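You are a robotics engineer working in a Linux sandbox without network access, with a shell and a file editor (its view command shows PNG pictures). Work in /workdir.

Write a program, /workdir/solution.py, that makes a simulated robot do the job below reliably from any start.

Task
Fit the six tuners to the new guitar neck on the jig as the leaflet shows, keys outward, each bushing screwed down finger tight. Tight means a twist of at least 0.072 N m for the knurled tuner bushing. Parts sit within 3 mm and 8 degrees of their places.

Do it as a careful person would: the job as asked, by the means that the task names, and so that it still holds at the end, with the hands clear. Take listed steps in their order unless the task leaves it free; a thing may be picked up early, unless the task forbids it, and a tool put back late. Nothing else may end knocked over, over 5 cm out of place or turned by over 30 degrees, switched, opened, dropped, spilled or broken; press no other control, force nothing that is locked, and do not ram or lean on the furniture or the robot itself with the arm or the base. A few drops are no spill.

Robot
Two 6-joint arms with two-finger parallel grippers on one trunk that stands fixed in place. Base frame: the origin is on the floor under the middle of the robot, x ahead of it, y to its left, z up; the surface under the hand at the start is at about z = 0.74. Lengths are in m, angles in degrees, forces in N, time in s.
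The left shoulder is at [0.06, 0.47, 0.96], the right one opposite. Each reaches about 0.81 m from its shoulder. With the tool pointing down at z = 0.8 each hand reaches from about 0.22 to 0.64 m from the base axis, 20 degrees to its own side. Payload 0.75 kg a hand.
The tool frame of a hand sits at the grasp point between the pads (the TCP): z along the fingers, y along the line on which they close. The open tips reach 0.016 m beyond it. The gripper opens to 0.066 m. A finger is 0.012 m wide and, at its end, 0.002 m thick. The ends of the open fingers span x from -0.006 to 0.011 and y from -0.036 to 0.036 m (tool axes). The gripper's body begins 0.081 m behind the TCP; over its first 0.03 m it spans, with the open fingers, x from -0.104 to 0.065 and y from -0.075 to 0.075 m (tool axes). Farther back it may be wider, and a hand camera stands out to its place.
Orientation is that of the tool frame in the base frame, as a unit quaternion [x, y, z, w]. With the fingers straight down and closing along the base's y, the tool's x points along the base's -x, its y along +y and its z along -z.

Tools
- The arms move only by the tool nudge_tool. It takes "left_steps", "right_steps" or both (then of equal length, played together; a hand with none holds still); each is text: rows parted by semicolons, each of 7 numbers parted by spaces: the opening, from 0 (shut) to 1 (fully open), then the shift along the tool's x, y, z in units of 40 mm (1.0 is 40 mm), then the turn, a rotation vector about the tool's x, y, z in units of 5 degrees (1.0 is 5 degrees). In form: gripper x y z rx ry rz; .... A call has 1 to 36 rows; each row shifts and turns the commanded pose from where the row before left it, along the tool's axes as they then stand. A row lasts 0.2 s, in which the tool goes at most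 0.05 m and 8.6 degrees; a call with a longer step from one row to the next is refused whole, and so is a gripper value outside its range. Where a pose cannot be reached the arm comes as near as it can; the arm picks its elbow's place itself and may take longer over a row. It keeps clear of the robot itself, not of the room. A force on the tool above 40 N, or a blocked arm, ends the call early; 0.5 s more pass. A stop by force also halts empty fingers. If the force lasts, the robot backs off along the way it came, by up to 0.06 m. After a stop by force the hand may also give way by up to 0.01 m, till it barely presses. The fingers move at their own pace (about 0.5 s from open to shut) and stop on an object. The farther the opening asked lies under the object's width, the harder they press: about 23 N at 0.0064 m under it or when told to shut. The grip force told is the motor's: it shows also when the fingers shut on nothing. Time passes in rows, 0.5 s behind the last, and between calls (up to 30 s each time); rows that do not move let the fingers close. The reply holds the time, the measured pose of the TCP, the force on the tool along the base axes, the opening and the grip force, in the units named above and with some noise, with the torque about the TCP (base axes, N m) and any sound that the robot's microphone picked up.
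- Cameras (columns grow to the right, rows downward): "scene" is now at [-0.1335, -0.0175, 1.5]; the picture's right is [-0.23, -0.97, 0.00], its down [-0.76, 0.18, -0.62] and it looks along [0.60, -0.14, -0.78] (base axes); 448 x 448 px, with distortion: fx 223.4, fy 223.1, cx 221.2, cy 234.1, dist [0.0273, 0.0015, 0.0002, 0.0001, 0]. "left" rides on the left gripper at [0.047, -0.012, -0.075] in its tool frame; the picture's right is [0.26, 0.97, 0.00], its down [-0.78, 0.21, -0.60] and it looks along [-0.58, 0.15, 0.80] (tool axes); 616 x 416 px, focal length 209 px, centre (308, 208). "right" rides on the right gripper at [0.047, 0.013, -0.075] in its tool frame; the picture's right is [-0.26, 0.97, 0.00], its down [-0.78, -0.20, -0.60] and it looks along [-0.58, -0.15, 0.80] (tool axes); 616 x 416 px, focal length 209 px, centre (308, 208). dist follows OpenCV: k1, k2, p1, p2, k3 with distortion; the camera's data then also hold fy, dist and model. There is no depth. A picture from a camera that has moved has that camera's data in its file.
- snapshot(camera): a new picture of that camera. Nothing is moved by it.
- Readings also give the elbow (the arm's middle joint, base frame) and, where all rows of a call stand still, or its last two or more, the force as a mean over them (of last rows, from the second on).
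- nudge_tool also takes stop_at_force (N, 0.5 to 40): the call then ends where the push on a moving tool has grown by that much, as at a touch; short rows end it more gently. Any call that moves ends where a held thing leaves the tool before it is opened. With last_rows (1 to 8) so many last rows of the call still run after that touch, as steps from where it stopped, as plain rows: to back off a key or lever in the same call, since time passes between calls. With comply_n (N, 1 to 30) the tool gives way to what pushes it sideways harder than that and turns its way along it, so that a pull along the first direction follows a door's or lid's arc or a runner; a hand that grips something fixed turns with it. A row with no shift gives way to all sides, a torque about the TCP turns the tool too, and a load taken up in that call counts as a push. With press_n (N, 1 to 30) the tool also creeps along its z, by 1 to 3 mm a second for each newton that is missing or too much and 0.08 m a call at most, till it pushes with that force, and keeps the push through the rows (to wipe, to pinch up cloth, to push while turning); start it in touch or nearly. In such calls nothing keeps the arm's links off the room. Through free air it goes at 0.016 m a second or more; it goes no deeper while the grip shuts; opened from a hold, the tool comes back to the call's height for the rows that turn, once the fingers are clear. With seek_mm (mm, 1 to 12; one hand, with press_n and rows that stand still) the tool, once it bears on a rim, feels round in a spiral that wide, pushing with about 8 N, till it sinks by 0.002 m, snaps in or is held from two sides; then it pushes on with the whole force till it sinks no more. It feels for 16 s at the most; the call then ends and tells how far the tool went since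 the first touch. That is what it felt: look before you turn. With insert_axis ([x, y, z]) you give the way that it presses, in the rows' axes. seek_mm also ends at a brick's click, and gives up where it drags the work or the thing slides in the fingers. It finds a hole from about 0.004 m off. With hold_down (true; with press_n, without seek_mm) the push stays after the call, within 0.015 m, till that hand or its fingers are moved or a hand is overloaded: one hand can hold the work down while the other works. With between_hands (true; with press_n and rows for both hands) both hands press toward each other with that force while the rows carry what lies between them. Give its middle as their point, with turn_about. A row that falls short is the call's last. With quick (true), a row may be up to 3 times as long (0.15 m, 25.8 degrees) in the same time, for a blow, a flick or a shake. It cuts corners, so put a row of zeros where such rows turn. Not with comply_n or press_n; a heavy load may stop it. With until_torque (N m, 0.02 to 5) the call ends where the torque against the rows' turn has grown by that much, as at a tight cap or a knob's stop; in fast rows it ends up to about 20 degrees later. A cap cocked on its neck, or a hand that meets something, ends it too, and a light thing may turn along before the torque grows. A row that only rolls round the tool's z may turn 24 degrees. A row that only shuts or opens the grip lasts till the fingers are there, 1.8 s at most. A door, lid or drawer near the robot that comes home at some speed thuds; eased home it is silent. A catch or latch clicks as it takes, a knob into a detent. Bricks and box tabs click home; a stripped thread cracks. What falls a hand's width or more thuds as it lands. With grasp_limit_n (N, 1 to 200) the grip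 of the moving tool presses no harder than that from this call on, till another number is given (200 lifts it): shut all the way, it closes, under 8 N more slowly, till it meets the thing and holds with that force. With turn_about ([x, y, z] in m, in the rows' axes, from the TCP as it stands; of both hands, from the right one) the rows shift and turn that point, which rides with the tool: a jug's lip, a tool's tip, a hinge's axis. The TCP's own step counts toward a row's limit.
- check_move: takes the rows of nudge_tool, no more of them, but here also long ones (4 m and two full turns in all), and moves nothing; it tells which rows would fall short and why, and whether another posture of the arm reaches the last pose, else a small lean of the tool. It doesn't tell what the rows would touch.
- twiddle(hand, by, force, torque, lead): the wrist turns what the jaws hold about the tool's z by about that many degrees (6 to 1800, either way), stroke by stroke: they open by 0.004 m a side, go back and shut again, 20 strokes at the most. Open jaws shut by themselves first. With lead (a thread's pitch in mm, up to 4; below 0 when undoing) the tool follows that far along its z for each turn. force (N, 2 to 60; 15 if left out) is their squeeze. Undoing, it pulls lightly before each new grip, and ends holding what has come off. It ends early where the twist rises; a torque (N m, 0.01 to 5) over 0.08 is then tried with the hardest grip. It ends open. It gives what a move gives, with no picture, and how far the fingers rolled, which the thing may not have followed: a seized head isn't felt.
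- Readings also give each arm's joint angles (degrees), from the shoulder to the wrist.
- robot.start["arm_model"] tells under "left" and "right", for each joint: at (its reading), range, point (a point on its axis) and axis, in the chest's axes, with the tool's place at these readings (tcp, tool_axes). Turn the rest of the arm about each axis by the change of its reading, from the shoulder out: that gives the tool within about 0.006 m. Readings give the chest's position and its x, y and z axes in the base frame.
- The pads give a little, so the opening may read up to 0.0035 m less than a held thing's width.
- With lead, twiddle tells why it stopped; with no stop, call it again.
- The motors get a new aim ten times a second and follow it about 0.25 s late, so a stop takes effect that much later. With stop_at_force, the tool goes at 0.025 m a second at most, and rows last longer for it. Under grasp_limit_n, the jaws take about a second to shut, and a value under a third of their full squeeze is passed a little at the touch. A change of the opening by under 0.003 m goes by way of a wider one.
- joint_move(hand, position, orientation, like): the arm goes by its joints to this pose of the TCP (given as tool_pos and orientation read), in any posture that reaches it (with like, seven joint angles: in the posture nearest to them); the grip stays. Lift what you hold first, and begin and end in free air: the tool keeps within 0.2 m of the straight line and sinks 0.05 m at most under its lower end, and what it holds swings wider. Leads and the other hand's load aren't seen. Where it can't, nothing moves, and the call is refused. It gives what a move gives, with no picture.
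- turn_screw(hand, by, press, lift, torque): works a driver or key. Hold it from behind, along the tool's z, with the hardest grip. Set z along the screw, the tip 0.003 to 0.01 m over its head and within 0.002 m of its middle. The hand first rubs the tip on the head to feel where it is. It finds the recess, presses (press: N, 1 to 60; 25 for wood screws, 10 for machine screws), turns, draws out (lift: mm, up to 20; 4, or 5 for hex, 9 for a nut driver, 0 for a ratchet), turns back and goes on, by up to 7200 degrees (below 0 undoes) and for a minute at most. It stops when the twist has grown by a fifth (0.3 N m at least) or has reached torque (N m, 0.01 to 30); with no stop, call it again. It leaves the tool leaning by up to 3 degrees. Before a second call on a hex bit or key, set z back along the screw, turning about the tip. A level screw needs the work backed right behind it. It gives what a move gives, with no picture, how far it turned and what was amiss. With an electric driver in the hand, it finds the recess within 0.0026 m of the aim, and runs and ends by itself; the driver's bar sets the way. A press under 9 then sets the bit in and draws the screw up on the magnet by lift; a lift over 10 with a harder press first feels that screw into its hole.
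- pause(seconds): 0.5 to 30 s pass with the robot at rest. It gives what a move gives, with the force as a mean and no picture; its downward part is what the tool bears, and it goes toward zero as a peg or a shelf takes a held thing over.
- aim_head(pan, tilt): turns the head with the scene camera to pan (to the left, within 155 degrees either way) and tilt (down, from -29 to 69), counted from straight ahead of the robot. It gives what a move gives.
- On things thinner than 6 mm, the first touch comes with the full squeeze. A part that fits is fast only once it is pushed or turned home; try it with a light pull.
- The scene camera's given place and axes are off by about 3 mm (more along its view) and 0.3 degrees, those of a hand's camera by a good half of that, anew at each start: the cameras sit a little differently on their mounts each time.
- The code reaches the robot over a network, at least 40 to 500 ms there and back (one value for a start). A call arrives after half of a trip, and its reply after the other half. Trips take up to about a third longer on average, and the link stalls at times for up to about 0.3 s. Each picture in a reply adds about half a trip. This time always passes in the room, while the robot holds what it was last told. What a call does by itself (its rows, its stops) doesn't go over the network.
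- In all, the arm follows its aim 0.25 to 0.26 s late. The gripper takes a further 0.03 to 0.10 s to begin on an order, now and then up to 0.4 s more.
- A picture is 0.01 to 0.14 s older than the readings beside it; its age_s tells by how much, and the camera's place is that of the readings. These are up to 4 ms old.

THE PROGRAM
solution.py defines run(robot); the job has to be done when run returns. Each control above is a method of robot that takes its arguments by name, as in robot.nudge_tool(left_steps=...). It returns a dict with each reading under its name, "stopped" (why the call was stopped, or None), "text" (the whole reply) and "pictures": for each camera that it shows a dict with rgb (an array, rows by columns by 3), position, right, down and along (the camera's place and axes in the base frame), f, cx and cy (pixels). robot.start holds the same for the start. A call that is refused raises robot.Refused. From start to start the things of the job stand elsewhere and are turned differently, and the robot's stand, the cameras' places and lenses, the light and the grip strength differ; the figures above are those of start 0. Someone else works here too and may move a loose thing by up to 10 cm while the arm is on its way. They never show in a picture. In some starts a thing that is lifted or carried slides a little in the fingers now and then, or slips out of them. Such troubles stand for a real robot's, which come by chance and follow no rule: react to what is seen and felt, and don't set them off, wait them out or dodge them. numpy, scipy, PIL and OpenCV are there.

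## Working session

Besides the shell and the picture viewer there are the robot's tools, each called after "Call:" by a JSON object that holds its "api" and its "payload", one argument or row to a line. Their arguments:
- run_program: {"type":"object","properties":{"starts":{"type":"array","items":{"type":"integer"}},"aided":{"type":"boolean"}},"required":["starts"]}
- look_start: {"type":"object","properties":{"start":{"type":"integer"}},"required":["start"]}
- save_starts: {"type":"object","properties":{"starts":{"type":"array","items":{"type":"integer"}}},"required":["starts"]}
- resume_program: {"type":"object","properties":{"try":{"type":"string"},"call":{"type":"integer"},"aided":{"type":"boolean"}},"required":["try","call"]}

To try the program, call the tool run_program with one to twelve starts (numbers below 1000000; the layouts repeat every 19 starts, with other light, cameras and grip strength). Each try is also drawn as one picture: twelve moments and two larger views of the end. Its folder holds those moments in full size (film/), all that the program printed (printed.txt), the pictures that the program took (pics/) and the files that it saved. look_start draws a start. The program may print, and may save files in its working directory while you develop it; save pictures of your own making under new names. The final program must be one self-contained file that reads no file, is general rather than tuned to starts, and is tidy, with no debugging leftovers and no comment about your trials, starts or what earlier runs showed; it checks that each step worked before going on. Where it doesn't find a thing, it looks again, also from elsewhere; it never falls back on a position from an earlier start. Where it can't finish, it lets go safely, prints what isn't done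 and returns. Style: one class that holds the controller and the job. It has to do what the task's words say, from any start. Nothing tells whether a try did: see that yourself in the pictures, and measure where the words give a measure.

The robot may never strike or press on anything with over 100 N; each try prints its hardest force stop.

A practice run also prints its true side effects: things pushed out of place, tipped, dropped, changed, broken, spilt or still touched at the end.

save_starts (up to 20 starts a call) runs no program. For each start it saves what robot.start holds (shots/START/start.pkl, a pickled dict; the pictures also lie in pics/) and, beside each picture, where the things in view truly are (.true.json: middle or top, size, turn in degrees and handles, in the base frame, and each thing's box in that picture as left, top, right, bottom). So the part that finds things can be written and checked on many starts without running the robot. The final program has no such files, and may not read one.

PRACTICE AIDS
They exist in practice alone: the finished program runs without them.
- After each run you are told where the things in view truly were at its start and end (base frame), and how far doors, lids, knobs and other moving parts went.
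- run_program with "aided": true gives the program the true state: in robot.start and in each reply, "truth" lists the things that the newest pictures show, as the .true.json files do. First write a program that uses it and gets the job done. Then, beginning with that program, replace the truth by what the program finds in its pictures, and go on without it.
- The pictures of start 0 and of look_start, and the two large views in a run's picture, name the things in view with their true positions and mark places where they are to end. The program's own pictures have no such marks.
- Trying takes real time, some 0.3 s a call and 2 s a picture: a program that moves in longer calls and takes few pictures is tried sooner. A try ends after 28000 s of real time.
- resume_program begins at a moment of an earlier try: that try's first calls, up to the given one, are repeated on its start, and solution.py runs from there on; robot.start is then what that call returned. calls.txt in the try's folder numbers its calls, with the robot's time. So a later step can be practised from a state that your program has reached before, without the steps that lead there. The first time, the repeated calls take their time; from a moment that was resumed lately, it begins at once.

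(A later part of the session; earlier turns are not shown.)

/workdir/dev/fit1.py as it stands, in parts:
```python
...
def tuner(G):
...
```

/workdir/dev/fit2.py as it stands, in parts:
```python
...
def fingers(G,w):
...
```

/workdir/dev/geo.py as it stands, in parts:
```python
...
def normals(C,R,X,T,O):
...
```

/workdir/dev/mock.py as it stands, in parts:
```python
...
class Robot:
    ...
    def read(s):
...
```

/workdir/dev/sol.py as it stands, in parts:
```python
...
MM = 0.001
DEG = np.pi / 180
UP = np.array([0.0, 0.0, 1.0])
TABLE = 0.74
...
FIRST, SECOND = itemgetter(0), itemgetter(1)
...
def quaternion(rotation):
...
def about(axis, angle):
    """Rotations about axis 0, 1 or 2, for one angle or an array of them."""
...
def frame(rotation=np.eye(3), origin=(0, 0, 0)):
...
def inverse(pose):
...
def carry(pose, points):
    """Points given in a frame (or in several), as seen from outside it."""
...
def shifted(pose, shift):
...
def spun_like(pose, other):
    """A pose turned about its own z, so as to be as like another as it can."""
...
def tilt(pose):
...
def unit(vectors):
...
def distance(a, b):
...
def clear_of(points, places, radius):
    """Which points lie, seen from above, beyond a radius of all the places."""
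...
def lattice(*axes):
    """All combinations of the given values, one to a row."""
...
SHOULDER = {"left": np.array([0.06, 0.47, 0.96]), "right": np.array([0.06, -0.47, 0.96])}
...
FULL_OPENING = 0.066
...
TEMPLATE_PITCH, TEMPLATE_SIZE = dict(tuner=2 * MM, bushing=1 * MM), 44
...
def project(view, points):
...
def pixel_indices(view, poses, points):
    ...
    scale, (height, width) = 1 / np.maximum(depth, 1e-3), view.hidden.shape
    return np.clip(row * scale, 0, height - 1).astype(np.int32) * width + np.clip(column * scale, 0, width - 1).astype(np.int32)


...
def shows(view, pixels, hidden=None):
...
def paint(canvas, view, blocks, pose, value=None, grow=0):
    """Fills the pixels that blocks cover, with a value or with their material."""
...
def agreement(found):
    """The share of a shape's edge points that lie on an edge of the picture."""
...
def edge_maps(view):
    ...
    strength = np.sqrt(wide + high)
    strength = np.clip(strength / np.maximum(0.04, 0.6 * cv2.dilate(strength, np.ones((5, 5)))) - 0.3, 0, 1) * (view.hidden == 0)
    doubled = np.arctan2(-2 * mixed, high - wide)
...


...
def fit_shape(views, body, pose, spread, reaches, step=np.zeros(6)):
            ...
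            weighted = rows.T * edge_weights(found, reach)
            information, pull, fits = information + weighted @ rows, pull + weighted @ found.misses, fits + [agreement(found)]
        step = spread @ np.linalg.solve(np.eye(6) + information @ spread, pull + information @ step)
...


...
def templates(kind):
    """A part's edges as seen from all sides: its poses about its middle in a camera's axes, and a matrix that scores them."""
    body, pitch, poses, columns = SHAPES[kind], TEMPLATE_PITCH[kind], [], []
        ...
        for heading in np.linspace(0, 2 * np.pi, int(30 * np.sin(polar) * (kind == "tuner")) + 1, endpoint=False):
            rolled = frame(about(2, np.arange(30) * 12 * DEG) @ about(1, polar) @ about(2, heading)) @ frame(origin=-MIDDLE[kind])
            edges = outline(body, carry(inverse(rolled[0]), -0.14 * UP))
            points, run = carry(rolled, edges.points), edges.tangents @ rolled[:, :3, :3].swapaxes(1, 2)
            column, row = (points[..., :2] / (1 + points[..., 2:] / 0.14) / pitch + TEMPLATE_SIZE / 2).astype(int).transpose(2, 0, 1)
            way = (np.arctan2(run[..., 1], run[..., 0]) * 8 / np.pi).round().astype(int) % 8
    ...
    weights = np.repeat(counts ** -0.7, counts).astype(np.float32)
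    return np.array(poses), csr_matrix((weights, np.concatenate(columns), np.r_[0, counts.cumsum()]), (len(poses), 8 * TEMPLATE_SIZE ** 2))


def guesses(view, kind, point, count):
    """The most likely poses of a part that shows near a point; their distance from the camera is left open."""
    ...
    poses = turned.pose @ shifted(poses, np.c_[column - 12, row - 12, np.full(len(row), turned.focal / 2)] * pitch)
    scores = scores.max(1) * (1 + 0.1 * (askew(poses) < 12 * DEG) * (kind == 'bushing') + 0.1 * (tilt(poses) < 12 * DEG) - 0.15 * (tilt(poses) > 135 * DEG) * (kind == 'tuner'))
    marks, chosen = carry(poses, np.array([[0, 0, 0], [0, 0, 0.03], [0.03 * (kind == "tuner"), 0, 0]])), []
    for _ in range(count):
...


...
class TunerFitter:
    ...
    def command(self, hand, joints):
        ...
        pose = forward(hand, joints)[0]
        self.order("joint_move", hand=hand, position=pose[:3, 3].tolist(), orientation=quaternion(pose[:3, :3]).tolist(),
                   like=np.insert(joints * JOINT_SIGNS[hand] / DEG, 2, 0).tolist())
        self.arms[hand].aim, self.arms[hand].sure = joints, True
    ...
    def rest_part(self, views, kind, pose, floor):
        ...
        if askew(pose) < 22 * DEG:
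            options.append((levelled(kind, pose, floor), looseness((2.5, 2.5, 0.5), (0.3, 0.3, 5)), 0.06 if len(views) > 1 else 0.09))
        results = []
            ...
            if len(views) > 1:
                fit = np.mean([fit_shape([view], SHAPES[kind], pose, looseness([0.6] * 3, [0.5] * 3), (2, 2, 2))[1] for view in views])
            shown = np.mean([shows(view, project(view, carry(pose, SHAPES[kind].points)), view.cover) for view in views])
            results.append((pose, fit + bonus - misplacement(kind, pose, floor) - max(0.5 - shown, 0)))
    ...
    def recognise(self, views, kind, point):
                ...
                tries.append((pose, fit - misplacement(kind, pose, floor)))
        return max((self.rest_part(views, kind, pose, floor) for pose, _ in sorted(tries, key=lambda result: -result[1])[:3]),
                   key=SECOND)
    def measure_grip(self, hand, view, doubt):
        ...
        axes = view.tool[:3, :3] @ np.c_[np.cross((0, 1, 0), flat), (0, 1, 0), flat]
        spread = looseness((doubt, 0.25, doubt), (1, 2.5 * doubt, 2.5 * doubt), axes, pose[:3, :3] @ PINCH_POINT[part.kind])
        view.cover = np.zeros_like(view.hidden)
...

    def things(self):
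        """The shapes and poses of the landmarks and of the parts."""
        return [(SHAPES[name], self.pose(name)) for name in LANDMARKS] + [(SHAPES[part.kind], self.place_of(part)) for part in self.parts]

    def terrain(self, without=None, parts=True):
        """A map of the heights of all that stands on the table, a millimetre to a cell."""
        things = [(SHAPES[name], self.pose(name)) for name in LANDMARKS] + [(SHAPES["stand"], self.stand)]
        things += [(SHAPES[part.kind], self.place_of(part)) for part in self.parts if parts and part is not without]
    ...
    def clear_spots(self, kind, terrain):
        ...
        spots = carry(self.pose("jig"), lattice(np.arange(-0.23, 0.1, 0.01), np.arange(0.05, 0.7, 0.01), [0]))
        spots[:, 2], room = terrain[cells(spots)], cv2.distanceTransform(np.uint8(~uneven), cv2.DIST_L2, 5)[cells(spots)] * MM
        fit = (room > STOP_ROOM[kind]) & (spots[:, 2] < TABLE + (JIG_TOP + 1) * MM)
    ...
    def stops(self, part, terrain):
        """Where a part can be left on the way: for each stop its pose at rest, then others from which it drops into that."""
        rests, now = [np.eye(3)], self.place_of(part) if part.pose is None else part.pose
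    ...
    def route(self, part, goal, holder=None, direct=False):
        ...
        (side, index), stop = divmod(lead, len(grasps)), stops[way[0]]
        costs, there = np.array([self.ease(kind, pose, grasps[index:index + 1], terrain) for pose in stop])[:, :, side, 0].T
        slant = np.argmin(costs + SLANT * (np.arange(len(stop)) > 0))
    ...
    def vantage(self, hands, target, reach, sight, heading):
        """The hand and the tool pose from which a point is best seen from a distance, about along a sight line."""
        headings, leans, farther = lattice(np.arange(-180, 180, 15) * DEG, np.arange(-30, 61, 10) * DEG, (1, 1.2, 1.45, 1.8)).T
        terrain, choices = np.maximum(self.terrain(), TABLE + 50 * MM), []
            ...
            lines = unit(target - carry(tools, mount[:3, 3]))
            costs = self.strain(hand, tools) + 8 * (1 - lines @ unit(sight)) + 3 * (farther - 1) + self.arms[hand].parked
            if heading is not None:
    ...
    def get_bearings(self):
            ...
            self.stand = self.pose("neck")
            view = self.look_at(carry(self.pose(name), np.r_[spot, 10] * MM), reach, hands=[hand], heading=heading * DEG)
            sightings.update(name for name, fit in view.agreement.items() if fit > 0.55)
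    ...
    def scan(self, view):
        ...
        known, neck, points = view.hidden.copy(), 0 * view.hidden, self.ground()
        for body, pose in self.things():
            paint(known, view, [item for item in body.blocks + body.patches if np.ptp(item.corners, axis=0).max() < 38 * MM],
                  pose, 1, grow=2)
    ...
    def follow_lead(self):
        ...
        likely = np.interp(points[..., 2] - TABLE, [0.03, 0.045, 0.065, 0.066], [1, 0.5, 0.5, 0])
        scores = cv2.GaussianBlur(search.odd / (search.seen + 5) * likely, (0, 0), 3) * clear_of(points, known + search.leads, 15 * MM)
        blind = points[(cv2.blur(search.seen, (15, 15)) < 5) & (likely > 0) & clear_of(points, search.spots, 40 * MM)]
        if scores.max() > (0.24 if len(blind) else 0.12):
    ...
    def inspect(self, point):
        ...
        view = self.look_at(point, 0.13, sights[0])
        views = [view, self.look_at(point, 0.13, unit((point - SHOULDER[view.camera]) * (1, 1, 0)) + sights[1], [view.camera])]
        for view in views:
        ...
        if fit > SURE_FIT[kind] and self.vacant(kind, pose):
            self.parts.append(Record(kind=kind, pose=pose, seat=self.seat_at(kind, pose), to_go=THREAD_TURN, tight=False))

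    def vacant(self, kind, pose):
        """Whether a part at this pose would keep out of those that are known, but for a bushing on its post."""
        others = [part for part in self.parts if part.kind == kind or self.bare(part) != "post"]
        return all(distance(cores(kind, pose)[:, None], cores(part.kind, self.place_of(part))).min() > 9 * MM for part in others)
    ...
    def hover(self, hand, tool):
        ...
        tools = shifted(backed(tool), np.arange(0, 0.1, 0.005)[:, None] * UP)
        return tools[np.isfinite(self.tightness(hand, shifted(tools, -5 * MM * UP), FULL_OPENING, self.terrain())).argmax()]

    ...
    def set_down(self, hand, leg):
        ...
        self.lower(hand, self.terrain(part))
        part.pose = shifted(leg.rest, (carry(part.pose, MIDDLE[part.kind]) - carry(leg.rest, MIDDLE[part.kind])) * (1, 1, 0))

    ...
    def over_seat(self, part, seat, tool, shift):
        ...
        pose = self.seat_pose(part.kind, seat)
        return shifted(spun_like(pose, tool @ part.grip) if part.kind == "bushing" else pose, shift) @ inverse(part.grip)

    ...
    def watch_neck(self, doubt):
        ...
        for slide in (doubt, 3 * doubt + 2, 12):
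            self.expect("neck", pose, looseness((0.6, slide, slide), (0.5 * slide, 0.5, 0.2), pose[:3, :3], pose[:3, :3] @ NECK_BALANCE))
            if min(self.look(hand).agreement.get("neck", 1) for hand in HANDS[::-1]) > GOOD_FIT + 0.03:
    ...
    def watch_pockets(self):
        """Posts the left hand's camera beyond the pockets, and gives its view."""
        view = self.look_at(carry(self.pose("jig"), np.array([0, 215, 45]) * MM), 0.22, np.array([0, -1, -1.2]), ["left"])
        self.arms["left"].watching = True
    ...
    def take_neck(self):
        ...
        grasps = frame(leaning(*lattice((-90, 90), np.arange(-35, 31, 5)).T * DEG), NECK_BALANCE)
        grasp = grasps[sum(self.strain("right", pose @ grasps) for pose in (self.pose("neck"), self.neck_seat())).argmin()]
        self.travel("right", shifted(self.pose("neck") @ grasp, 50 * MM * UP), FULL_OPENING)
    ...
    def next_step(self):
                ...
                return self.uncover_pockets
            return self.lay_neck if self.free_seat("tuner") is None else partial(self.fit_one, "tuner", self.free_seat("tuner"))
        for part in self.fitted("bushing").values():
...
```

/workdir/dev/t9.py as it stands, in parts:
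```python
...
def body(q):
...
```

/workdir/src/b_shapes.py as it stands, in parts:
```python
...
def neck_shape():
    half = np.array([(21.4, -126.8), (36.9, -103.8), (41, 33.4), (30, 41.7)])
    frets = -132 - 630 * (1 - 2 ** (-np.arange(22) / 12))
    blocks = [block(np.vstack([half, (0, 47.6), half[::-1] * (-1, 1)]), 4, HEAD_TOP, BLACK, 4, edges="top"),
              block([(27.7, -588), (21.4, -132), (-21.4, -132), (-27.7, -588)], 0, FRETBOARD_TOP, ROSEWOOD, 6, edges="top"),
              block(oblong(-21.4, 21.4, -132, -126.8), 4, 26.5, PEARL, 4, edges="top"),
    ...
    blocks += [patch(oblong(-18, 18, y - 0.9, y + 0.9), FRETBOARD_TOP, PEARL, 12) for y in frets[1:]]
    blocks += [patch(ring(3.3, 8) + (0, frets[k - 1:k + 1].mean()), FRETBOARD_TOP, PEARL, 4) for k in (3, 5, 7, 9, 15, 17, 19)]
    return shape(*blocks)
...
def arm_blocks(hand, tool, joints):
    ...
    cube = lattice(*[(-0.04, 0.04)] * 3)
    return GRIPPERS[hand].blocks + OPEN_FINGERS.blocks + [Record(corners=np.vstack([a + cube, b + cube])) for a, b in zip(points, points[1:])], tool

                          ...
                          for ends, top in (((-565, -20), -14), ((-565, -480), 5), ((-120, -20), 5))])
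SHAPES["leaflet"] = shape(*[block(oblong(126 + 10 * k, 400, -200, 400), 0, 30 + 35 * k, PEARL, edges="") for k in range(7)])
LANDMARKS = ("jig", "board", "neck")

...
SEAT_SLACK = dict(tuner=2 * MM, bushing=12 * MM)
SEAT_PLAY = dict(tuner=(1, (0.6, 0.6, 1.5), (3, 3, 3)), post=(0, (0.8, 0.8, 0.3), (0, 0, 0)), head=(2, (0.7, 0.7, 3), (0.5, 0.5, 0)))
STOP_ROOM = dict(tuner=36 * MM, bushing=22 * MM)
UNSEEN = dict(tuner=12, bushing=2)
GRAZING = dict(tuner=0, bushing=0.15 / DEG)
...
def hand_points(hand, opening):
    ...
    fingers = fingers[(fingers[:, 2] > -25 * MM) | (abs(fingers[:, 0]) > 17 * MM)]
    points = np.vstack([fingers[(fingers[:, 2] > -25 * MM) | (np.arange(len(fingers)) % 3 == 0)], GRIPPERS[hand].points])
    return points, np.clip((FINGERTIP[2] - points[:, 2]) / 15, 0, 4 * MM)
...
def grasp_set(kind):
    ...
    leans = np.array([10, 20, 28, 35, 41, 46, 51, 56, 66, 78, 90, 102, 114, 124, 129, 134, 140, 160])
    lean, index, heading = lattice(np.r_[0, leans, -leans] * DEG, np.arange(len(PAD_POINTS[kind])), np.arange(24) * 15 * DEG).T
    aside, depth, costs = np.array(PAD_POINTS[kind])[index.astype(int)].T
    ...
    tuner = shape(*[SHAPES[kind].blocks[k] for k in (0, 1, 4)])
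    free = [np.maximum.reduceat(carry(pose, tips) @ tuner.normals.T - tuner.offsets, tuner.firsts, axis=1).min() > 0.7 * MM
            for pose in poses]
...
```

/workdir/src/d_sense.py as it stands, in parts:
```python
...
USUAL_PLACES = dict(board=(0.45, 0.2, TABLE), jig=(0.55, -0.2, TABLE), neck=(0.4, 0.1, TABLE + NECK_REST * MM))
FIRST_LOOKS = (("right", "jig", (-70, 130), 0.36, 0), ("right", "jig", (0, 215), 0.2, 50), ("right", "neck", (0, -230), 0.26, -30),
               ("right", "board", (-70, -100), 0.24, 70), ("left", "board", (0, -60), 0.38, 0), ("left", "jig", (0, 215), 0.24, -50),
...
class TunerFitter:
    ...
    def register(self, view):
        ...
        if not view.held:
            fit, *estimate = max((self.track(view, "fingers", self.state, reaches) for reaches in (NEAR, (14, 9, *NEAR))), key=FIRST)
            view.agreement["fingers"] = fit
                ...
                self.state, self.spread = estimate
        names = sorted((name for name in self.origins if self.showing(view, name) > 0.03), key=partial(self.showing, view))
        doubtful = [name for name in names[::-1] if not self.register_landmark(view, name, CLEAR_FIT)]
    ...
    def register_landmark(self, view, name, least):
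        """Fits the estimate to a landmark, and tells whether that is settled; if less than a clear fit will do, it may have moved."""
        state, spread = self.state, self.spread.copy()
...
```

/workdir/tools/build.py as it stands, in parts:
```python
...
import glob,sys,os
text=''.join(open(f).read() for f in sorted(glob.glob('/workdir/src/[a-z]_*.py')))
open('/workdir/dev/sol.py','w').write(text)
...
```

```bash
cd /workdir; cat /tmp/mock.out; cp -r src cache/src_pre_tidy; cp dev/sol.py /tmp/sol_old.py; cat > /tmp/tidy.py <<'EOF'
def line(p, start, new, extra=0):
    L=open('/workdir/src/'+p).read().split('\n')
    idx=[i for i,l in enumerate(L) if l.strip().startswith(start)]
    assert len(idx)==1,(p,start,idx)
    i=idx[0]; ind=L[i][:len(L[i])-len(L[i].lstrip())]
    L[i:i+1+extra]=[ind+l if l else l for l in new.split('\n')]
    open('/workdir/src/'+p,'w').write('\n'.join(L))
B,C,D,E,F,G,H='b_shapes.py c_vision.py d_sense.py e_move.py f_parts.py g_plan.py h_job.py'.split()
line(B,'block([(27.7, -588)','block(fretboard, 0, FRETBOARD_TOP, ROSEWOOD, 6, edges="top"),')
line(B,'frets = -132','fretboard = [(27.7, -588), (21.4, -132), (-21.4, -132), (-27.7, -588)]\nfrets = -132 - 630 * (1 - 2 ** (-np.arange(22) / 12))\ndots = [frets[k - 1:k + 1].mean() for k in (3, 5, 7, 9, 15, 17, 19)]')
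line(B,'blocks += [patch(ring(3.3, 8)','blocks += [patch(ring(3.3, 8) + (0, y), FRETBOARD_TOP, PEARL, 4) for y in dots]')
line(B,'return GRIPPERS[hand].blocks +','links = [Record(corners=np.vstack([start + cube, end + cube])) for start, end in zip(points, points[1:])]\nreturn GRIPPERS[hand].blocks + OPEN_FINGERS.blocks + links, tool')
line(B,'SHAPES["leaflet"]','SHAPES["leaflet"] = shape(*[block(oblong(126 + 10 * k, 400, -200, 400), 0, 30 + 35 * k, PEARL, edges="")\n                            for k in range(7)])')
line(B,'SEAT_PLAY =','SEAT_PLAY = dict(tuner=(1, (0.6, 0.6, 1.5), (3, 3, 3)),\n                 post=(0, (0.8, 0.8, 0.3), (0, 0, 0)),\n                 head=(2, (0.7, 0.7, 3), (0.5, 0.5, 0)))')
line(B,'points = np.vstack([fingers[(fingers','fingers = fingers[(fingers[:, 2] > -25 * MM) | (np.arange(len(fingers)) % 3 == 0)]\npoints = np.vstack([fingers, GRIPPERS[hand].points])')
line(B,'lean, index, heading = lattice','lean, index, heading = lattice(np.r_[0, leans, -leans] * DEG, range(len(PAD_POINTS[kind])), FULL_CIRCLE).T')
line(B,'free = [np.maximum.reduceat','gaps = (carry(pose, tips) @ tuner.normals.T - tuner.offsets for pose in poses)\nfree = [np.maximum.reduceat(gap, tuner.firsts, axis=1).min() > 0.7 * MM for gap in gaps]')
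line('a_base.py','UP = np.array','FULL_CIRCLE = np.arange(24) * 15 * DEG\nUP = np.array([0.0, 0.0, 1.0])')
line(C,'return np.clip(row * scale','row, column = np.clip(row * scale, 0, height - 1), np.clip(column * scale, 0, width - 1)\nreturn row.astype(np.int32) * width + column.astype(np.int32)')
line(C,'strength = np.clip(strength / np.maximum(0.04','nearby = np.maximum(0.04, 0.6 * cv2.dilate(strength, np.ones((5, 5))))\nstrength = np.clip(strength / nearby - 0.3, 0, 1) * (view.hidden == 0)')
line(C,'information, pull, fits = information +','information += weighted @ rows\npull += weighted @ found.misses\nfits.append(agreement(found))')
line(C,'"""A part\'s edges as seen from all sides','"""A part as seen from all sides: its poses in a camera\'s axes, and a matrix that scores their edges."""')
line(C,'rolled = frame(about(2, np.arange(30)','rolls = about(2, np.arange(30) * 12 * DEG)\nrolled = frame(rolls @ about(1, polar) @ about(2, heading)) @ frame(origin=-MIDDLE[kind])')
line(C,'column, row = (points[..., :2]','pixels = points[..., :2] / (1 + points[..., 2:] / 0.14) / pitch + TEMPLATE_SIZE / 2\ncolumn, row = pixels.astype(int).transpose(2, 0, 1)')
line(C,'return np.array(poses), csr_matrix','entries = weights, np.concatenate(columns), np.r_[0, counts.cumsum()]\nreturn np.array(poses), csr_matrix(entries, (len(poses), 8 * TEMPLATE_SIZE ** 2))')
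line(C,'scores = scores.max(1) * (1 + 0.1','scores = scores.max(1) * likelihood(kind, poses)')
line(C,'marks, chosen = carry(poses','marks = carry(poses, np.array([[0, 0, 0], [0, 0, 0.03], [0.03 * (kind == "tuner"), 0, 0]]))\nchosen = []')
line(C,'def guesses(view','''def likelihood(kind, poses):
    """A weight that favours the ways in which a part tends to lie."""
    upright = tilt(poses) < 12 * DEG
    if kind == "tuner":
        return 1 + 0.1 * upright - 0.15 * (tilt(poses) > 135 * DEG)
    return 1 + 0.1 * upright + 0.1 * (askew(poses) < 12 * DEG)


def guesses(view, kind, point, count):''')
line(D,'FIRST_LOOKS =','''
# The looks that calibrate the arms: hand, landmark, spot on it, distance and heading.
FIRST_LOOKS = (("right", "jig", (-70, 130), 0.36, 0), ("right", "jig", (0, 215), 0.2, 50),
               ("right", "neck", (0, -230), 0.26, -30), ("right", "board", (-70, -100), 0.24, 70),
               ("left", "board", (0, -60), 0.38, 0), ("left", "jig", (0, 215), 0.24, -50),
               ("left", "board", (90, -10), 0.26, 0), ("left", "board", (0, 90), 0.26, 60),
               ("left", "board", (-100, 20), 0.26, 0), ("left", "board", (-30, -90), 0.26, -70))''',3)
line(D,'fit, *estimate = max(','tries = (self.track(view, "fingers", self.state, reaches) for reaches in (NEAR, (14, 9, *NEAR)))\nfit, *estimate = max(tries, key=FIRST)')
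line(D,'names = sorted((name for name','shares = {name: self.showing(view, name) for name in self.origins}\nnames = sorted((name for name in shares if shares[name] > 0.03), key=shares.get)')
line(D,'"""Fits the estimate to a landmark, and tells','"""Fits the estimate to a landmark, and tells whether that is settled.\n\nWhere less than a clear fit will do, the landmark is also sought as if it had been moved.\n"""')
line(E,'self.order("joint_move", hand=hand','self.order("joint_move", hand=hand, position=pose[:3, 3].tolist(),\n           orientation=quaternion(pose[:3, :3]).tolist(),')
line(F,'options.append((levelled(kind, pose, floor)','bonus = 0.06 if len(views) > 1 else 0.09\noptions.append((levelled(kind, pose, floor), looseness((2.5, 2.5, 0.5), (0.3, 0.3, 5)), bonus))')
line(F,'fit = np.mean([fit_shape([view]','play = looseness([0.6] * 3, [0.5] * 3)\nfit = np.mean([fit_shape([view], SHAPES[kind], pose, play, (2, 2, 2))[1] for view in views])')
line(F,'shown = np.mean([shows(','points = carry(pose, SHAPES[kind].points)\nshown = np.mean([shows(view, project(view, points), view.cover) for view in views])')
line(F,'return max((self.rest_part(views','tries.sort(key=SECOND, reverse=True)\nreturn max((self.rest_part(views, kind, pose, floor) for pose, _ in tries[:3]), key=SECOND)',1)
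line(F,'spread = looseness((doubt, 0.25','pivot = pose[:3, :3] @ PINCH_POINT[part.kind]\nspread = looseness((doubt, 0.25, doubt), (1, 2.5 * doubt, 2.5 * doubt), axes, pivot)')
line(G,'return [(SHAPES[name], self.pose(name)) for name in LANDMARKS] +','landmarks = [(SHAPES[name], self.pose(name)) for name in LANDMARKS]\nreturn landmarks + [(SHAPES[part.kind], self.place_of(part)) for part in parts]')
line(G,'def things(self','def things(self, parts):')
line(G,'"""The shapes and poses of the landmarks and of the parts','"""The shapes and poses of the landmarks and of some parts."""')
line(G,'things = [(SHAPES[name], self.pose(name))','things = self.things([part for part in self.parts if parts and part is not without])\nthings += [(SHAPES["stand"], self.stand), (SHAPES["leaflet"], self.pose("jig"))]',2)
line(G,'spots[:, 2], room = terrain','spots[:, 2] = terrain[cells(spots)]\nroom = cv2.distanceTransform(np.uint8(~uneven), cv2.DIST_L2, 5)[cells(spots)] * MM')
line(G,'"""Where a part can be left on the way','"""Where a part can be left on the way: for each stop its pose at rest, then others that drop into it."""')
line(G,'costs, there = np.array([self.ease(','eases = np.array([self.ease(kind, pose, grasps[index:index + 1], terrain) for pose in stop])\ncosts, there = eases[:, :, side, 0].T')
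line(G,'headings, leans, farther = lattice','headings, leans, farther = lattice(FULL_CIRCLE - np.pi, np.arange(-30, 61, 10) * DEG, (1, 1.2, 1.45, 1.8)).T')
line(G,'costs = self.strain(hand, tools) + 8','costs = self.strain(hand, tools) + self.arms[hand].parked\ncosts += 8 * (1 - lines @ unit(sight)) + 3 * (farther - 1)')
line(H,'view = self.look_at(carry(self.pose(name), np.r_[spot','target = carry(self.pose(name), np.r_[spot, 10] * MM)\nview = self.look_at(target, reach, hands=[hand], heading=heading * DEG)')
line(H,'for body, pose in self.things()','for body, pose in self.things(self.parts):')
line(H,'paint(known, view, [item','small = [item for item in body.blocks + body.patches if np.ptp(item.corners, axis=0).max() < 38 * MM]\npaint(known, view, small, pose, 1, grow=2)',1)
line(H,'scores = cv2.GaussianBlur(search.odd','scores = cv2.GaussianBlur(search.odd / (search.seen + 5) * likely, (0, 0), 3)\nscores *= clear_of(points, known + search.leads, 15 * MM)')
line(H,'views = [view, self.look_at(point','outward = unit((point - SHOULDER[view.camera]) * (1, 1, 0))\nviews = [view, self.look_at(point, 0.13, outward + sights[1], [view.camera])]')
line(H,'self.parts.append(Record(kind=kind','seat = self.seat_at(kind, pose)\nself.parts.append(Record(kind=kind, pose=pose, seat=seat, to_go=THREAD_TURN, tight=False))')
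line(H,'others = [part for part in self.parts if part.kind == kind','others = [cores(part.kind, self.place_of(part)) for part in self.parts\n          if part.kind == kind or self.bare(part) != "post"]\nreturn all(distance(cores(kind, pose)[:, None], other).min() > 9 * MM for other in others)',1)
line(H,'return tools[np.isfinite(self.tightness','costs = self.tightness(hand, shifted(tools, -5 * MM * UP), FULL_OPENING, self.terrain())\nreturn tools[np.isfinite(costs).argmax()]')
line(H,'part.pose = shifted(leg.rest,','miss = carry(part.pose, MIDDLE[part.kind]) - carry(leg.rest, MIDDLE[part.kind])\npart.pose = shifted(leg.rest, miss * (1, 1, 0))')
line(H,'return shifted(spun_like(pose, tool @','if part.kind == "bushing":\n    pose = spun_like(pose, tool @ part.grip)\nreturn shifted(pose, shift) @ inverse(part.grip)')
line(H,'self.expect("neck", pose, looseness','shifts, twists = (0.6, slide, slide), (0.5 * slide, 0.5, 0.2)\nself.expect("neck", pose, looseness(shifts, twists, pose[:3, :3], pose[:3, :3] @ NECK_BALANCE))')
line(H,'view = self.look_at(carry(self.pose("jig"), np.array([0, 215','target = carry(self.pose("jig"), np.array([0, 215, 45]) * MM)\nview = self.look_at(target, 0.22, np.array([0, -1, -1.2]), ["left"])')
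line(H,'grasp = grasps[sum(self.strain("right"','costs = sum(self.strain("right", pose @ grasps) for pose in (self.pose("neck"), self.neck_seat()))\ngrasp = grasps[costs.argmin()]')
line(H,'return self.lay_neck if self.free_seat','if self.free_seat("tuner") is not None:\n    return partial(self.fit_one, "tuner", self.free_seat("tuner"))\nreturn self.lay_neck')
EOF
python /tmp/tidy.py; python tools/build.py; python tools/lint.py dev/sol.py | tail -5; awk 'length>120 {print FILENAME":"FNR": "$0}' src/*.py; sed -n 1,42p src/d_sense.py
```

```text
Done: the six tuners are fitted and their bushings are tight.
019_start38 sim 1458 cpu 22 calls 706
2303 lines


# ---------------------------------------------------------------- the robot and its job

class Mishap(Exception):
    """A step that went wrong."""


class Defeat(Exception):
    """One mishap too many, or no time left."""


def cheapest(choices, complaint):
    """What follows the cost in the cheapest of some choices, if any of them can be had."""
    cost, *choice = min(choices, key=FIRST)
    if not np.isfinite(cost):
        raise Mishap(complaint)
    return choice


SLOTS = dict(left=slice(0, 52), right=slice(52, 104), jig=slice(104, 110), board=slice(110, 116), neck=slice(116, 122))
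CLEAR_FIT, GOOD_FIT, PART_FIT, FINGER_FIT = 0.65, 0.42, 0.47, 0.75
SEAT_FIT = dict(tuner=0.47, post=0.38, head=0.52)
SURE_FIT = dict(tuner=0.53, bushing=0.62)
NEAR = (5, 3, 2, 2)
EASY_ROUTE, REGRASP, SLANT = 3.0, 1.5, 0.7
ARC_STEP, SHORT_STROKE = 7 * DEG, 4
SQUEEZE, FIRM_TOUCH = 24, 18
TIME_LIMIT = 4500
USUAL_PLACES = dict(board=(0.45, 0.2, TABLE), jig=(0.55, -0.2, TABLE), neck=(0.4, 0.1, TABLE + NECK_REST * MM))

# The looks that calibrate the arms: hand, landmark, spot on it, distance and heading.
FIRST_LOOKS = (("right", "jig", (-70, 130), 0.36, 0), ("right", "jig", (0, 215), 0.2, 50),
               ("right", "neck", (0, -230), 0.26, -30), ("right", "board", (-70, -100), 0.24, 70),
               ("left", "board", (0, -60), 0.38, 0), ("left", "jig", (0, 215), 0.24, -50),
               ("left", "board", (90, -10), 0.26, 0), ("left", "board", (0, 90), 0.26, 60),
               ("left", "board", (-100, 20), 0.26, 0), ("left", "board", (-30, -90), 0.26, -70))
FIRST_SPREAD = np.diag(np.r_[ARM_SPREAD, ARM_SPREAD, [0] * 18] ** 2)


class TunerFitter:
    def __init__(self, robot):Traceback (most recent call last):
  File "/workdir/tools/lint.py", line 3, in <module>
    p=sys.argv[1]; src=open(p).read(); tree=ast.parse(src); top=symtable.symtable(src,p,'exec')
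                                            ~~~~~~~~~^^^^^
    return compile(source, filename, mode, flags,
                   _feature_version=feature_version, optimize=optimize)
  File "<unknown>", line 651
    for pose in poses]
IndentationError: unexpected indent
```

```bash
cd /workdir; ls; grep -n "for pose in poses\]" -B8 -A4 src/b_shapes.py
```

```text
cache
dev
pics
runs
shots
solution.py
src
start0
tools
364-    poses = pinch(kind, heading, lean, aside, depth)
365-    if kind == "bushing":
366-        return Record(poses=poses.reshape(-1, 24, 4, 4), costs=costs[::24])
367-    tips = hand_points("left", PINCH_WIDTH[kind] + GRIP_MARGIN)[0], hand_points("left", PINCH_WIDTH[kind])[0]
368-    tips = np.vstack([points[points[:, 2] > -25 * MM] for points in tips])
369-    tuner = shape(*[SHAPES[kind].blocks[k] for k in (0, 1, 4)])
370-    gaps = (carry(pose, tips) @ tuner.normals.T - tuner.offsets for pose in poses)
371-    free = [np.maximum.reduceat(gap, tuner.firsts, axis=1).min() > 0.7 * MM for gap in gaps]
372:            for pose in poses]
373-    return Record(poses=poses[free, None], costs=costs[free])
374-
375-
376-def grounded(kind, poses):
```

```bash
cd /workdir; diff -r cache/src_pre_tidy src | head -400
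```

```text
diff -r cache/src_pre_tidy/a_base.py src/a_base.py
20a21
> FULL_CIRCLE = np.arange(24) * 15 * DEG
diff -r cache/src_pre_tidy/b_shapes.py src/b_shapes.py
143a144
>     fretboard = [(27.7, -588), (21.4, -132), (-21.4, -132), (-27.7, -588)]
144a146
>     dots = [frets[k - 1:k + 1].mean() for k in (3, 5, 7, 9, 15, 17, 19)]
146c148
<               block([(27.7, -588), (21.4, -132), (-21.4, -132), (-27.7, -588)], 0, FRETBOARD_TOP, ROSEWOOD, 6, edges="top"),
---
>               block(fretboard, 0, FRETBOARD_TOP, ROSEWOOD, 6, edges="top"),
151c153
<     blocks += [patch(ring(3.3, 8) + (0, frets[k - 1:k + 1].mean()), FRETBOARD_TOP, PEARL, 4) for k in (3, 5, 7, 9, 15, 17, 19)]
---
>     blocks += [patch(ring(3.3, 8) + (0, y), FRETBOARD_TOP, PEARL, 4) for y in dots]
236c238,239
<     return GRIPPERS[hand].blocks + OPEN_FINGERS.blocks + [Record(corners=np.vstack([a + cube, b + cube])) for a, b in zip(points, points[1:])], tool
---
>     links = [Record(corners=np.vstack([start + cube, end + cube])) for start, end in zip(points, points[1:])]
>     return GRIPPERS[hand].blocks + OPEN_FINGERS.blocks + links, tool
244c247,248
< SHAPES["leaflet"] = shape(*[block(oblong(126 + 10 * k, 400, -200, 400), 0, 30 + 35 * k, PEARL, edges="") for k in range(7)])
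---
> SHAPES["leaflet"] = shape(*[block(oblong(126 + 10 * k, 400, -200, 400), 0, 30 + 35 * k, PEARL, edges="")
>                             for k in range(7)])
275c279,281
< SEAT_PLAY = dict(tuner=(1, (0.6, 0.6, 1.5), (3, 3, 3)), post=(0, (0.8, 0.8, 0.3), (0, 0, 0)), head=(2, (0.7, 0.7, 3), (0.5, 0.5, 0)))
---
> SEAT_PLAY = dict(tuner=(1, (0.6, 0.6, 1.5), (3, 3, 3)),
>                  post=(0, (0.8, 0.8, 0.3), (0, 0, 0)),
>                  head=(2, (0.7, 0.7, 3), (0.5, 0.5, 0)))
338c344,345
<     points = np.vstack([fingers[(fingers[:, 2] > -25 * MM) | (np.arange(len(fingers)) % 3 == 0)], GRIPPERS[hand].points])
---
>     fingers = fingers[(fingers[:, 2] > -25 * MM) | (np.arange(len(fingers)) % 3 == 0)]
>     points = np.vstack([fingers, GRIPPERS[hand].points])
355c362
<     lean, index, heading = lattice(np.r_[0, leans, -leans] * DEG, np.arange(len(PAD_POINTS[kind])), np.arange(24) * 15 * DEG).T
---
>     lean, index, heading = lattice(np.r_[0, leans, -leans] * DEG, range(len(PAD_POINTS[kind])), FULL_CIRCLE).T
363c370,371
<     free = [np.maximum.reduceat(carry(pose, tips) @ tuner.normals.T - tuner.offsets, tuner.firsts, axis=1).min() > 0.7 * MM
---
>     gaps = (carry(pose, tips) @ tuner.normals.T - tuner.offsets for pose in poses)
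>     free = [np.maximum.reduceat(gap, tuner.firsts, axis=1).min() > 0.7 * MM for gap in gaps]
diff -r cache/src_pre_tidy/c_vision.py src/c_vision.py
28c28,29
<     return np.clip(row * scale, 0, height - 1).astype(np.int32) * width + np.clip(column * scale, 0, width - 1).astype(np.int32)
---
>     row, column = np.clip(row * scale, 0, height - 1), np.clip(column * scale, 0, width - 1)
>     return row.astype(np.int32) * width + column.astype(np.int32)
164c165,166
<     strength = np.clip(strength / np.maximum(0.04, 0.6 * cv2.dilate(strength, np.ones((5, 5)))) - 0.3, 0, 1) * (view.hidden == 0)
---
>     nearby = np.maximum(0.04, 0.6 * cv2.dilate(strength, np.ones((5, 5))))
>     strength = np.clip(strength / nearby - 0.3, 0, 1) * (view.hidden == 0)
208c210,212
<             information, pull, fits = information + weighted @ rows, pull + weighted @ found.misses, fits + [agreement(found)]
---
>             information += weighted @ rows
>             pull += weighted @ found.misses
>             fits.append(agreement(found))
251c255
<     """A part's edges as seen from all sides: its poses about its middle in a camera's axes, and a matrix that scores them."""
---
>     """A part as seen from all sides: its poses in a camera's axes, and a matrix that scores their edges."""
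255c259,260
<             rolled = frame(about(2, np.arange(30) * 12 * DEG) @ about(1, polar) @ about(2, heading)) @ frame(origin=-MIDDLE[kind])
---
>             rolls = about(2, np.arange(30) * 12 * DEG)
>             rolled = frame(rolls @ about(1, polar) @ about(2, heading)) @ frame(origin=-MIDDLE[kind])
258c263,264
<             column, row = (points[..., :2] / (1 + points[..., 2:] / 0.14) / pitch + TEMPLATE_SIZE / 2).astype(int).transpose(2, 0, 1)
---
>             pixels = points[..., :2] / (1 + points[..., 2:] / 0.14) / pitch + TEMPLATE_SIZE / 2
>             column, row = pixels.astype(int).transpose(2, 0, 1)
264c270,279
<     return np.array(poses), csr_matrix((weights, np.concatenate(columns), np.r_[0, counts.cumsum()]), (len(poses), 8 * TEMPLATE_SIZE ** 2))
---
>     entries = weights, np.concatenate(columns), np.r_[0, counts.cumsum()]
>     return np.array(poses), csr_matrix(entries, (len(poses), 8 * TEMPLATE_SIZE ** 2))
> 
> 
> def likelihood(kind, poses):
>     """A weight that favours the ways in which a part tends to lie."""
>     upright = tilt(poses) < 12 * DEG
>     if kind == "tuner":
>         return 1 + 0.1 * upright - 0.15 * (tilt(poses) > 135 * DEG)
>     return 1 + 0.1 * upright + 0.1 * (askew(poses) < 12 * DEG)
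277,278c292,294
<     scores = scores.max(1) * (1 + 0.1 * (askew(poses) < 12 * DEG) * (kind == 'bushing') + 0.1 * (tilt(poses) < 12 * DEG) - 0.15 * (tilt(poses) > 135 * DEG) * (kind == 'tuner'))
<     marks, chosen = carry(poses, np.array([[0, 0, 0], [0, 0, 0.03], [0.03 * (kind == "tuner"), 0, 0]])), []
---
>     scores = scores.max(1) * likelihood(kind, poses)
>     marks = carry(poses, np.array([[0, 0, 0], [0, 0, 0.03], [0.03 * (kind == "tuner"), 0, 0]]))
>     chosen = []
diff -r cache/src_pre_tidy/d_sense.py src/d_sense.py
31,34c31,37
< FIRST_LOOKS = (("right", "jig", (-70, 130), 0.36, 0), ("right", "jig", (0, 215), 0.2, 50), ("right", "neck", (0, -230), 0.26, -30),
<                ("right", "board", (-70, -100), 0.24, 70), ("left", "board", (0, -60), 0.38, 0), ("left", "jig", (0, 215), 0.24, -50),
<                ("left", "board", (90, -10), 0.26, 0), ("left", "board", (0, 90), 0.26, 60), ("left", "board", (-100, 20), 0.26, 0),
<                ("left", "board", (-30, -90), 0.26, -70))
---
> 
> # The looks that calibrate the arms: hand, landmark, spot on it, distance and heading.
> FIRST_LOOKS = (("right", "jig", (-70, 130), 0.36, 0), ("right", "jig", (0, 215), 0.2, 50),
>                ("right", "neck", (0, -230), 0.26, -30), ("right", "board", (-70, -100), 0.24, 70),
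>                ("left", "board", (0, -60), 0.38, 0), ("left", "jig", (0, 215), 0.24, -50),
>                ("left", "board", (90, -10), 0.26, 0), ("left", "board", (0, 90), 0.26, 60),
>                ("left", "board", (-100, 20), 0.26, 0), ("left", "board", (-30, -90), 0.26, -70))
153c156,157
<             fit, *estimate = max((self.track(view, "fingers", self.state, reaches) for reaches in (NEAR, (14, 9, *NEAR))), key=FIRST)
---
>             tries = (self.track(view, "fingers", self.state, reaches) for reaches in (NEAR, (14, 9, *NEAR)))
>             fit, *estimate = max(tries, key=FIRST)
157c161,162
<         names = sorted((name for name in self.origins if self.showing(view, name) > 0.03), key=partial(self.showing, view))
---
>         shares = {name: self.showing(view, name) for name in self.origins}
>         names = sorted((name for name in shares if shares[name] > 0.03), key=shares.get)
164c169,172
<         """Fits the estimate to a landmark, and tells whether that is settled; if less than a clear fit will do, it may have moved."""
---
>         """Fits the estimate to a landmark, and tells whether that is settled.
> 
>         Where less than a clear fit will do, the landmark is also sought as if it had been moved.
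>         """
diff -r cache/src_pre_tidy/e_move.py src/e_move.py
38c38,39
<         self.order("joint_move", hand=hand, position=pose[:3, 3].tolist(), orientation=quaternion(pose[:3, :3]).tolist(),
---
>         self.order("joint_move", hand=hand, position=pose[:3, 3].tolist(),
>                    orientation=quaternion(pose[:3, :3]).tolist(),
diff -r cache/src_pre_tidy/f_parts.py src/f_parts.py
60c60,61
<             options.append((levelled(kind, pose, floor), looseness((2.5, 2.5, 0.5), (0.3, 0.3, 5)), 0.06 if len(views) > 1 else 0.09))
---
>             bonus = 0.06 if len(views) > 1 else 0.09
>             options.append((levelled(kind, pose, floor), looseness((2.5, 2.5, 0.5), (0.3, 0.3, 5)), bonus))
65,66c66,69
<                 fit = np.mean([fit_shape([view], SHAPES[kind], pose, looseness([0.6] * 3, [0.5] * 3), (2, 2, 2))[1] for view in views])
<             shown = np.mean([shows(view, project(view, carry(pose, SHAPES[kind].points)), view.cover) for view in views])
---
>                 play = looseness([0.6] * 3, [0.5] * 3)
>                 fit = np.mean([fit_shape([view], SHAPES[kind], pose, play, (2, 2, 2))[1] for view in views])
>             points = carry(pose, SHAPES[kind].points)
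>             shown = np.mean([shows(view, project(view, points), view.cover) for view in views])
79,80c82,83
<         return max((self.rest_part(views, kind, pose, floor) for pose, _ in sorted(tries, key=lambda result: -result[1])[:3]),
<                    key=SECOND)
---
>         tries.sort(key=SECOND, reverse=True)
>         return max((self.rest_part(views, kind, pose, floor) for pose, _ in tries[:3]), key=SECOND)
90c93,94
<         spread = looseness((doubt, 0.25, doubt), (1, 2.5 * doubt, 2.5 * doubt), axes, pose[:3, :3] @ PINCH_POINT[part.kind])
---
>         pivot = pose[:3, :3] @ PINCH_POINT[part.kind]
>         spread = looseness((doubt, 0.25, doubt), (1, 2.5 * doubt, 2.5 * doubt), axes, pivot)
diff -r cache/src_pre_tidy/g_plan.py src/g_plan.py
4,6c4,7
<     def things(self):
<         """The shapes and poses of the landmarks and of the parts."""
<         return [(SHAPES[name], self.pose(name)) for name in LANDMARKS] + [(SHAPES[part.kind], self.place_of(part)) for part in self.parts]
---
>     def things(self, parts):
>         """The shapes and poses of the landmarks and of some parts."""
>         landmarks = [(SHAPES[name], self.pose(name)) for name in LANDMARKS]
>         return landmarks + [(SHAPES[part.kind], self.place_of(part)) for part in parts]
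10,12c11,12
<         things = [(SHAPES[name], self.pose(name)) for name in LANDMARKS] + [(SHAPES["stand"], self.stand)]
<         things += [(SHAPES[part.kind], self.place_of(part)) for part in self.parts if parts and part is not without]
<         things.append((SHAPES["leaflet"], self.pose("jig")))
---
>         things = self.things([part for part in self.parts if parts and part is not without])
>         things += [(SHAPES["stand"], self.stand), (SHAPES["leaflet"], self.pose("jig"))]
68c68,69
<         spots[:, 2], room = terrain[cells(spots)], cv2.distanceTransform(np.uint8(~uneven), cv2.DIST_L2, 5)[cells(spots)] * MM
---
>         spots[:, 2] = terrain[cells(spots)]
>         room = cv2.distanceTransform(np.uint8(~uneven), cv2.DIST_L2, 5)[cells(spots)] * MM
79c80
<         """Where a part can be left on the way: for each stop its pose at rest, then others from which it drops into that."""
---
>         """Where a part can be left on the way: for each stop its pose at rest, then others that drop into it."""
137c138,139
<         costs, there = np.array([self.ease(kind, pose, grasps[index:index + 1], terrain) for pose in stop])[:, :, side, 0].T
---
>         eases = np.array([self.ease(kind, pose, grasps[index:index + 1], terrain) for pose in stop])
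>         costs, there = eases[:, :, side, 0].T
170c172
<         headings, leans, farther = lattice(np.arange(-180, 180, 15) * DEG, np.arange(-30, 61, 10) * DEG, (1, 1.2, 1.45, 1.8)).T
---
>         headings, leans, farther = lattice(FULL_CIRCLE - np.pi, np.arange(-30, 61, 10) * DEG, (1, 1.2, 1.45, 1.8)).T
177c179,180
<             costs = self.strain(hand, tools) + 8 * (1 - lines @ unit(sight)) + 3 * (farther - 1) + self.arms[hand].parked
---
>             costs = self.strain(hand, tools) + self.arms[hand].parked
>             costs += 8 * (1 - lines @ unit(sight)) + 3 * (farther - 1)
diff -r cache/src_pre_tidy/h_job.py src/h_job.py
14c14,15
<             view = self.look_at(carry(self.pose(name), np.r_[spot, 10] * MM), reach, hands=[hand], heading=heading * DEG)
---
>             target = carry(self.pose(name), np.r_[spot, 10] * MM)
>             view = self.look_at(target, reach, hands=[hand], heading=heading * DEG)
36,38c37,39
<         for body, pose in self.things():
<             paint(known, view, [item for item in body.blocks + body.patches if np.ptp(item.corners, axis=0).max() < 38 * MM],
<                   pose, 1, grow=2)
---
>         for body, pose in self.things(self.parts):
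>             small = [item for item in body.blocks + body.patches if np.ptp(item.corners, axis=0).max() < 38 * MM]
>             paint(known, view, small, pose, 1, grow=2)
50c51,52
<         scores = cv2.GaussianBlur(search.odd / (search.seen + 5) * likely, (0, 0), 3) * clear_of(points, known + search.leads, 15 * MM)
---
>         scores = cv2.GaussianBlur(search.odd / (search.seen + 5) * likely, (0, 0), 3)
>         scores *= clear_of(points, known + search.leads, 15 * MM)
66c68,69
<         views = [view, self.look_at(point, 0.13, unit((point - SHOULDER[view.camera]) * (1, 1, 0)) + sights[1], [view.camera])]
---
>         outward = unit((point - SHOULDER[view.camera]) * (1, 1, 0))
>         views = [view, self.look_at(point, 0.13, outward + sights[1], [view.camera])]
71c74,75
<             self.parts.append(Record(kind=kind, pose=pose, seat=self.seat_at(kind, pose), to_go=THREAD_TURN, tight=False))
---
>             seat = self.seat_at(kind, pose)
>             self.parts.append(Record(kind=kind, pose=pose, seat=seat, to_go=THREAD_TURN, tight=False))
75,76c79,81
<         others = [part for part in self.parts if part.kind == kind or self.bare(part) != "post"]
<         return all(distance(cores(kind, pose)[:, None], cores(part.kind, self.place_of(part))).min() > 9 * MM for part in others)
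---
>         others = [cores(part.kind, self.place_of(part)) for part in self.parts
>                   if part.kind == kind or self.bare(part) != "post"]
>         return all(distance(cores(kind, pose)[:, None], other).min() > 9 * MM for other in others)
112c117,118
<         return tools[np.isfinite(self.tightness(hand, shifted(tools, -5 * MM * UP), FULL_OPENING, self.terrain())).argmax()]
---
>         costs = self.tightness(hand, shifted(tools, -5 * MM * UP), FULL_OPENING, self.terrain())
>         return tools[np.isfinite(costs).argmax()]
198c204,205
<         part.pose = shifted(leg.rest, (carry(part.pose, MIDDLE[part.kind]) - carry(leg.rest, MIDDLE[part.kind])) * (1, 1, 0))
---
>         miss = carry(part.pose, MIDDLE[part.kind]) - carry(leg.rest, MIDDLE[part.kind])
>         part.pose = shifted(leg.rest, miss * (1, 1, 0))
251c258,260
<         return shifted(spun_like(pose, tool @ part.grip) if part.kind == "bushing" else pose, shift) @ inverse(part.grip)
---
>         if part.kind == "bushing":
>             pose = spun_like(pose, tool @ part.grip)
>         return shifted(pose, shift) @ inverse(part.grip)
341c350,351
<             self.expect("neck", pose, looseness((0.6, slide, slide), (0.5 * slide, 0.5, 0.2), pose[:3, :3], pose[:3, :3] @ NECK_BALANCE))
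---
>             shifts, twists = (0.6, slide, slide), (0.5 * slide, 0.5, 0.2)
>             self.expect("neck", pose, looseness(shifts, twists, pose[:3, :3], pose[:3, :3] @ NECK_BALANCE))
353c363,364
<         view = self.look_at(carry(self.pose("jig"), np.array([0, 215, 45]) * MM), 0.22, np.array([0, -1, -1.2]), ["left"])
---
>         target = carry(self.pose("jig"), np.array([0, 215, 45]) * MM)
>         view = self.look_at(target, 0.22, np.array([0, -1, -1.2]), ["left"])
362c373,374
<         grasp = grasps[sum(self.strain("right", pose @ grasps) for pose in (self.pose("neck"), self.neck_seat())).argmin()]
---
>         costs = sum(self.strain("right", pose @ grasps) for pose in (self.pose("neck"), self.neck_seat()))
>         grasp = grasps[costs.argmin()]
537c549,551
<             return self.lay_neck if self.free_seat("tuner") is None else partial(self.fit_one, "tuner", self.free_seat("tuner"))
---
>             if self.free_seat("tuner") is not None:
>                 return partial(self.fit_one, "tuner", self.free_seat("tuner"))
>             return self.lay_neck
```

```bash
cd /workdir; sed -i '372d' src/b_shapes.py; python tools/build.py; python tools/lint.py dev/sol.py; cd dev; time python mock.py 019_start38 2>&1 | tail -30
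```

```text
2302 lines
unused globals ['grasp_set', 'gripper_shape', 'run']
unknown attrs set() unused {'work', '__init__'}
long lines 0
Done: the six tuners are fitted and their bushings are tight.
019_start38 sim 1458 cpu 22 calls 706
real	0m22.272s
user	0m22.105s
sys	0m0.343s
```

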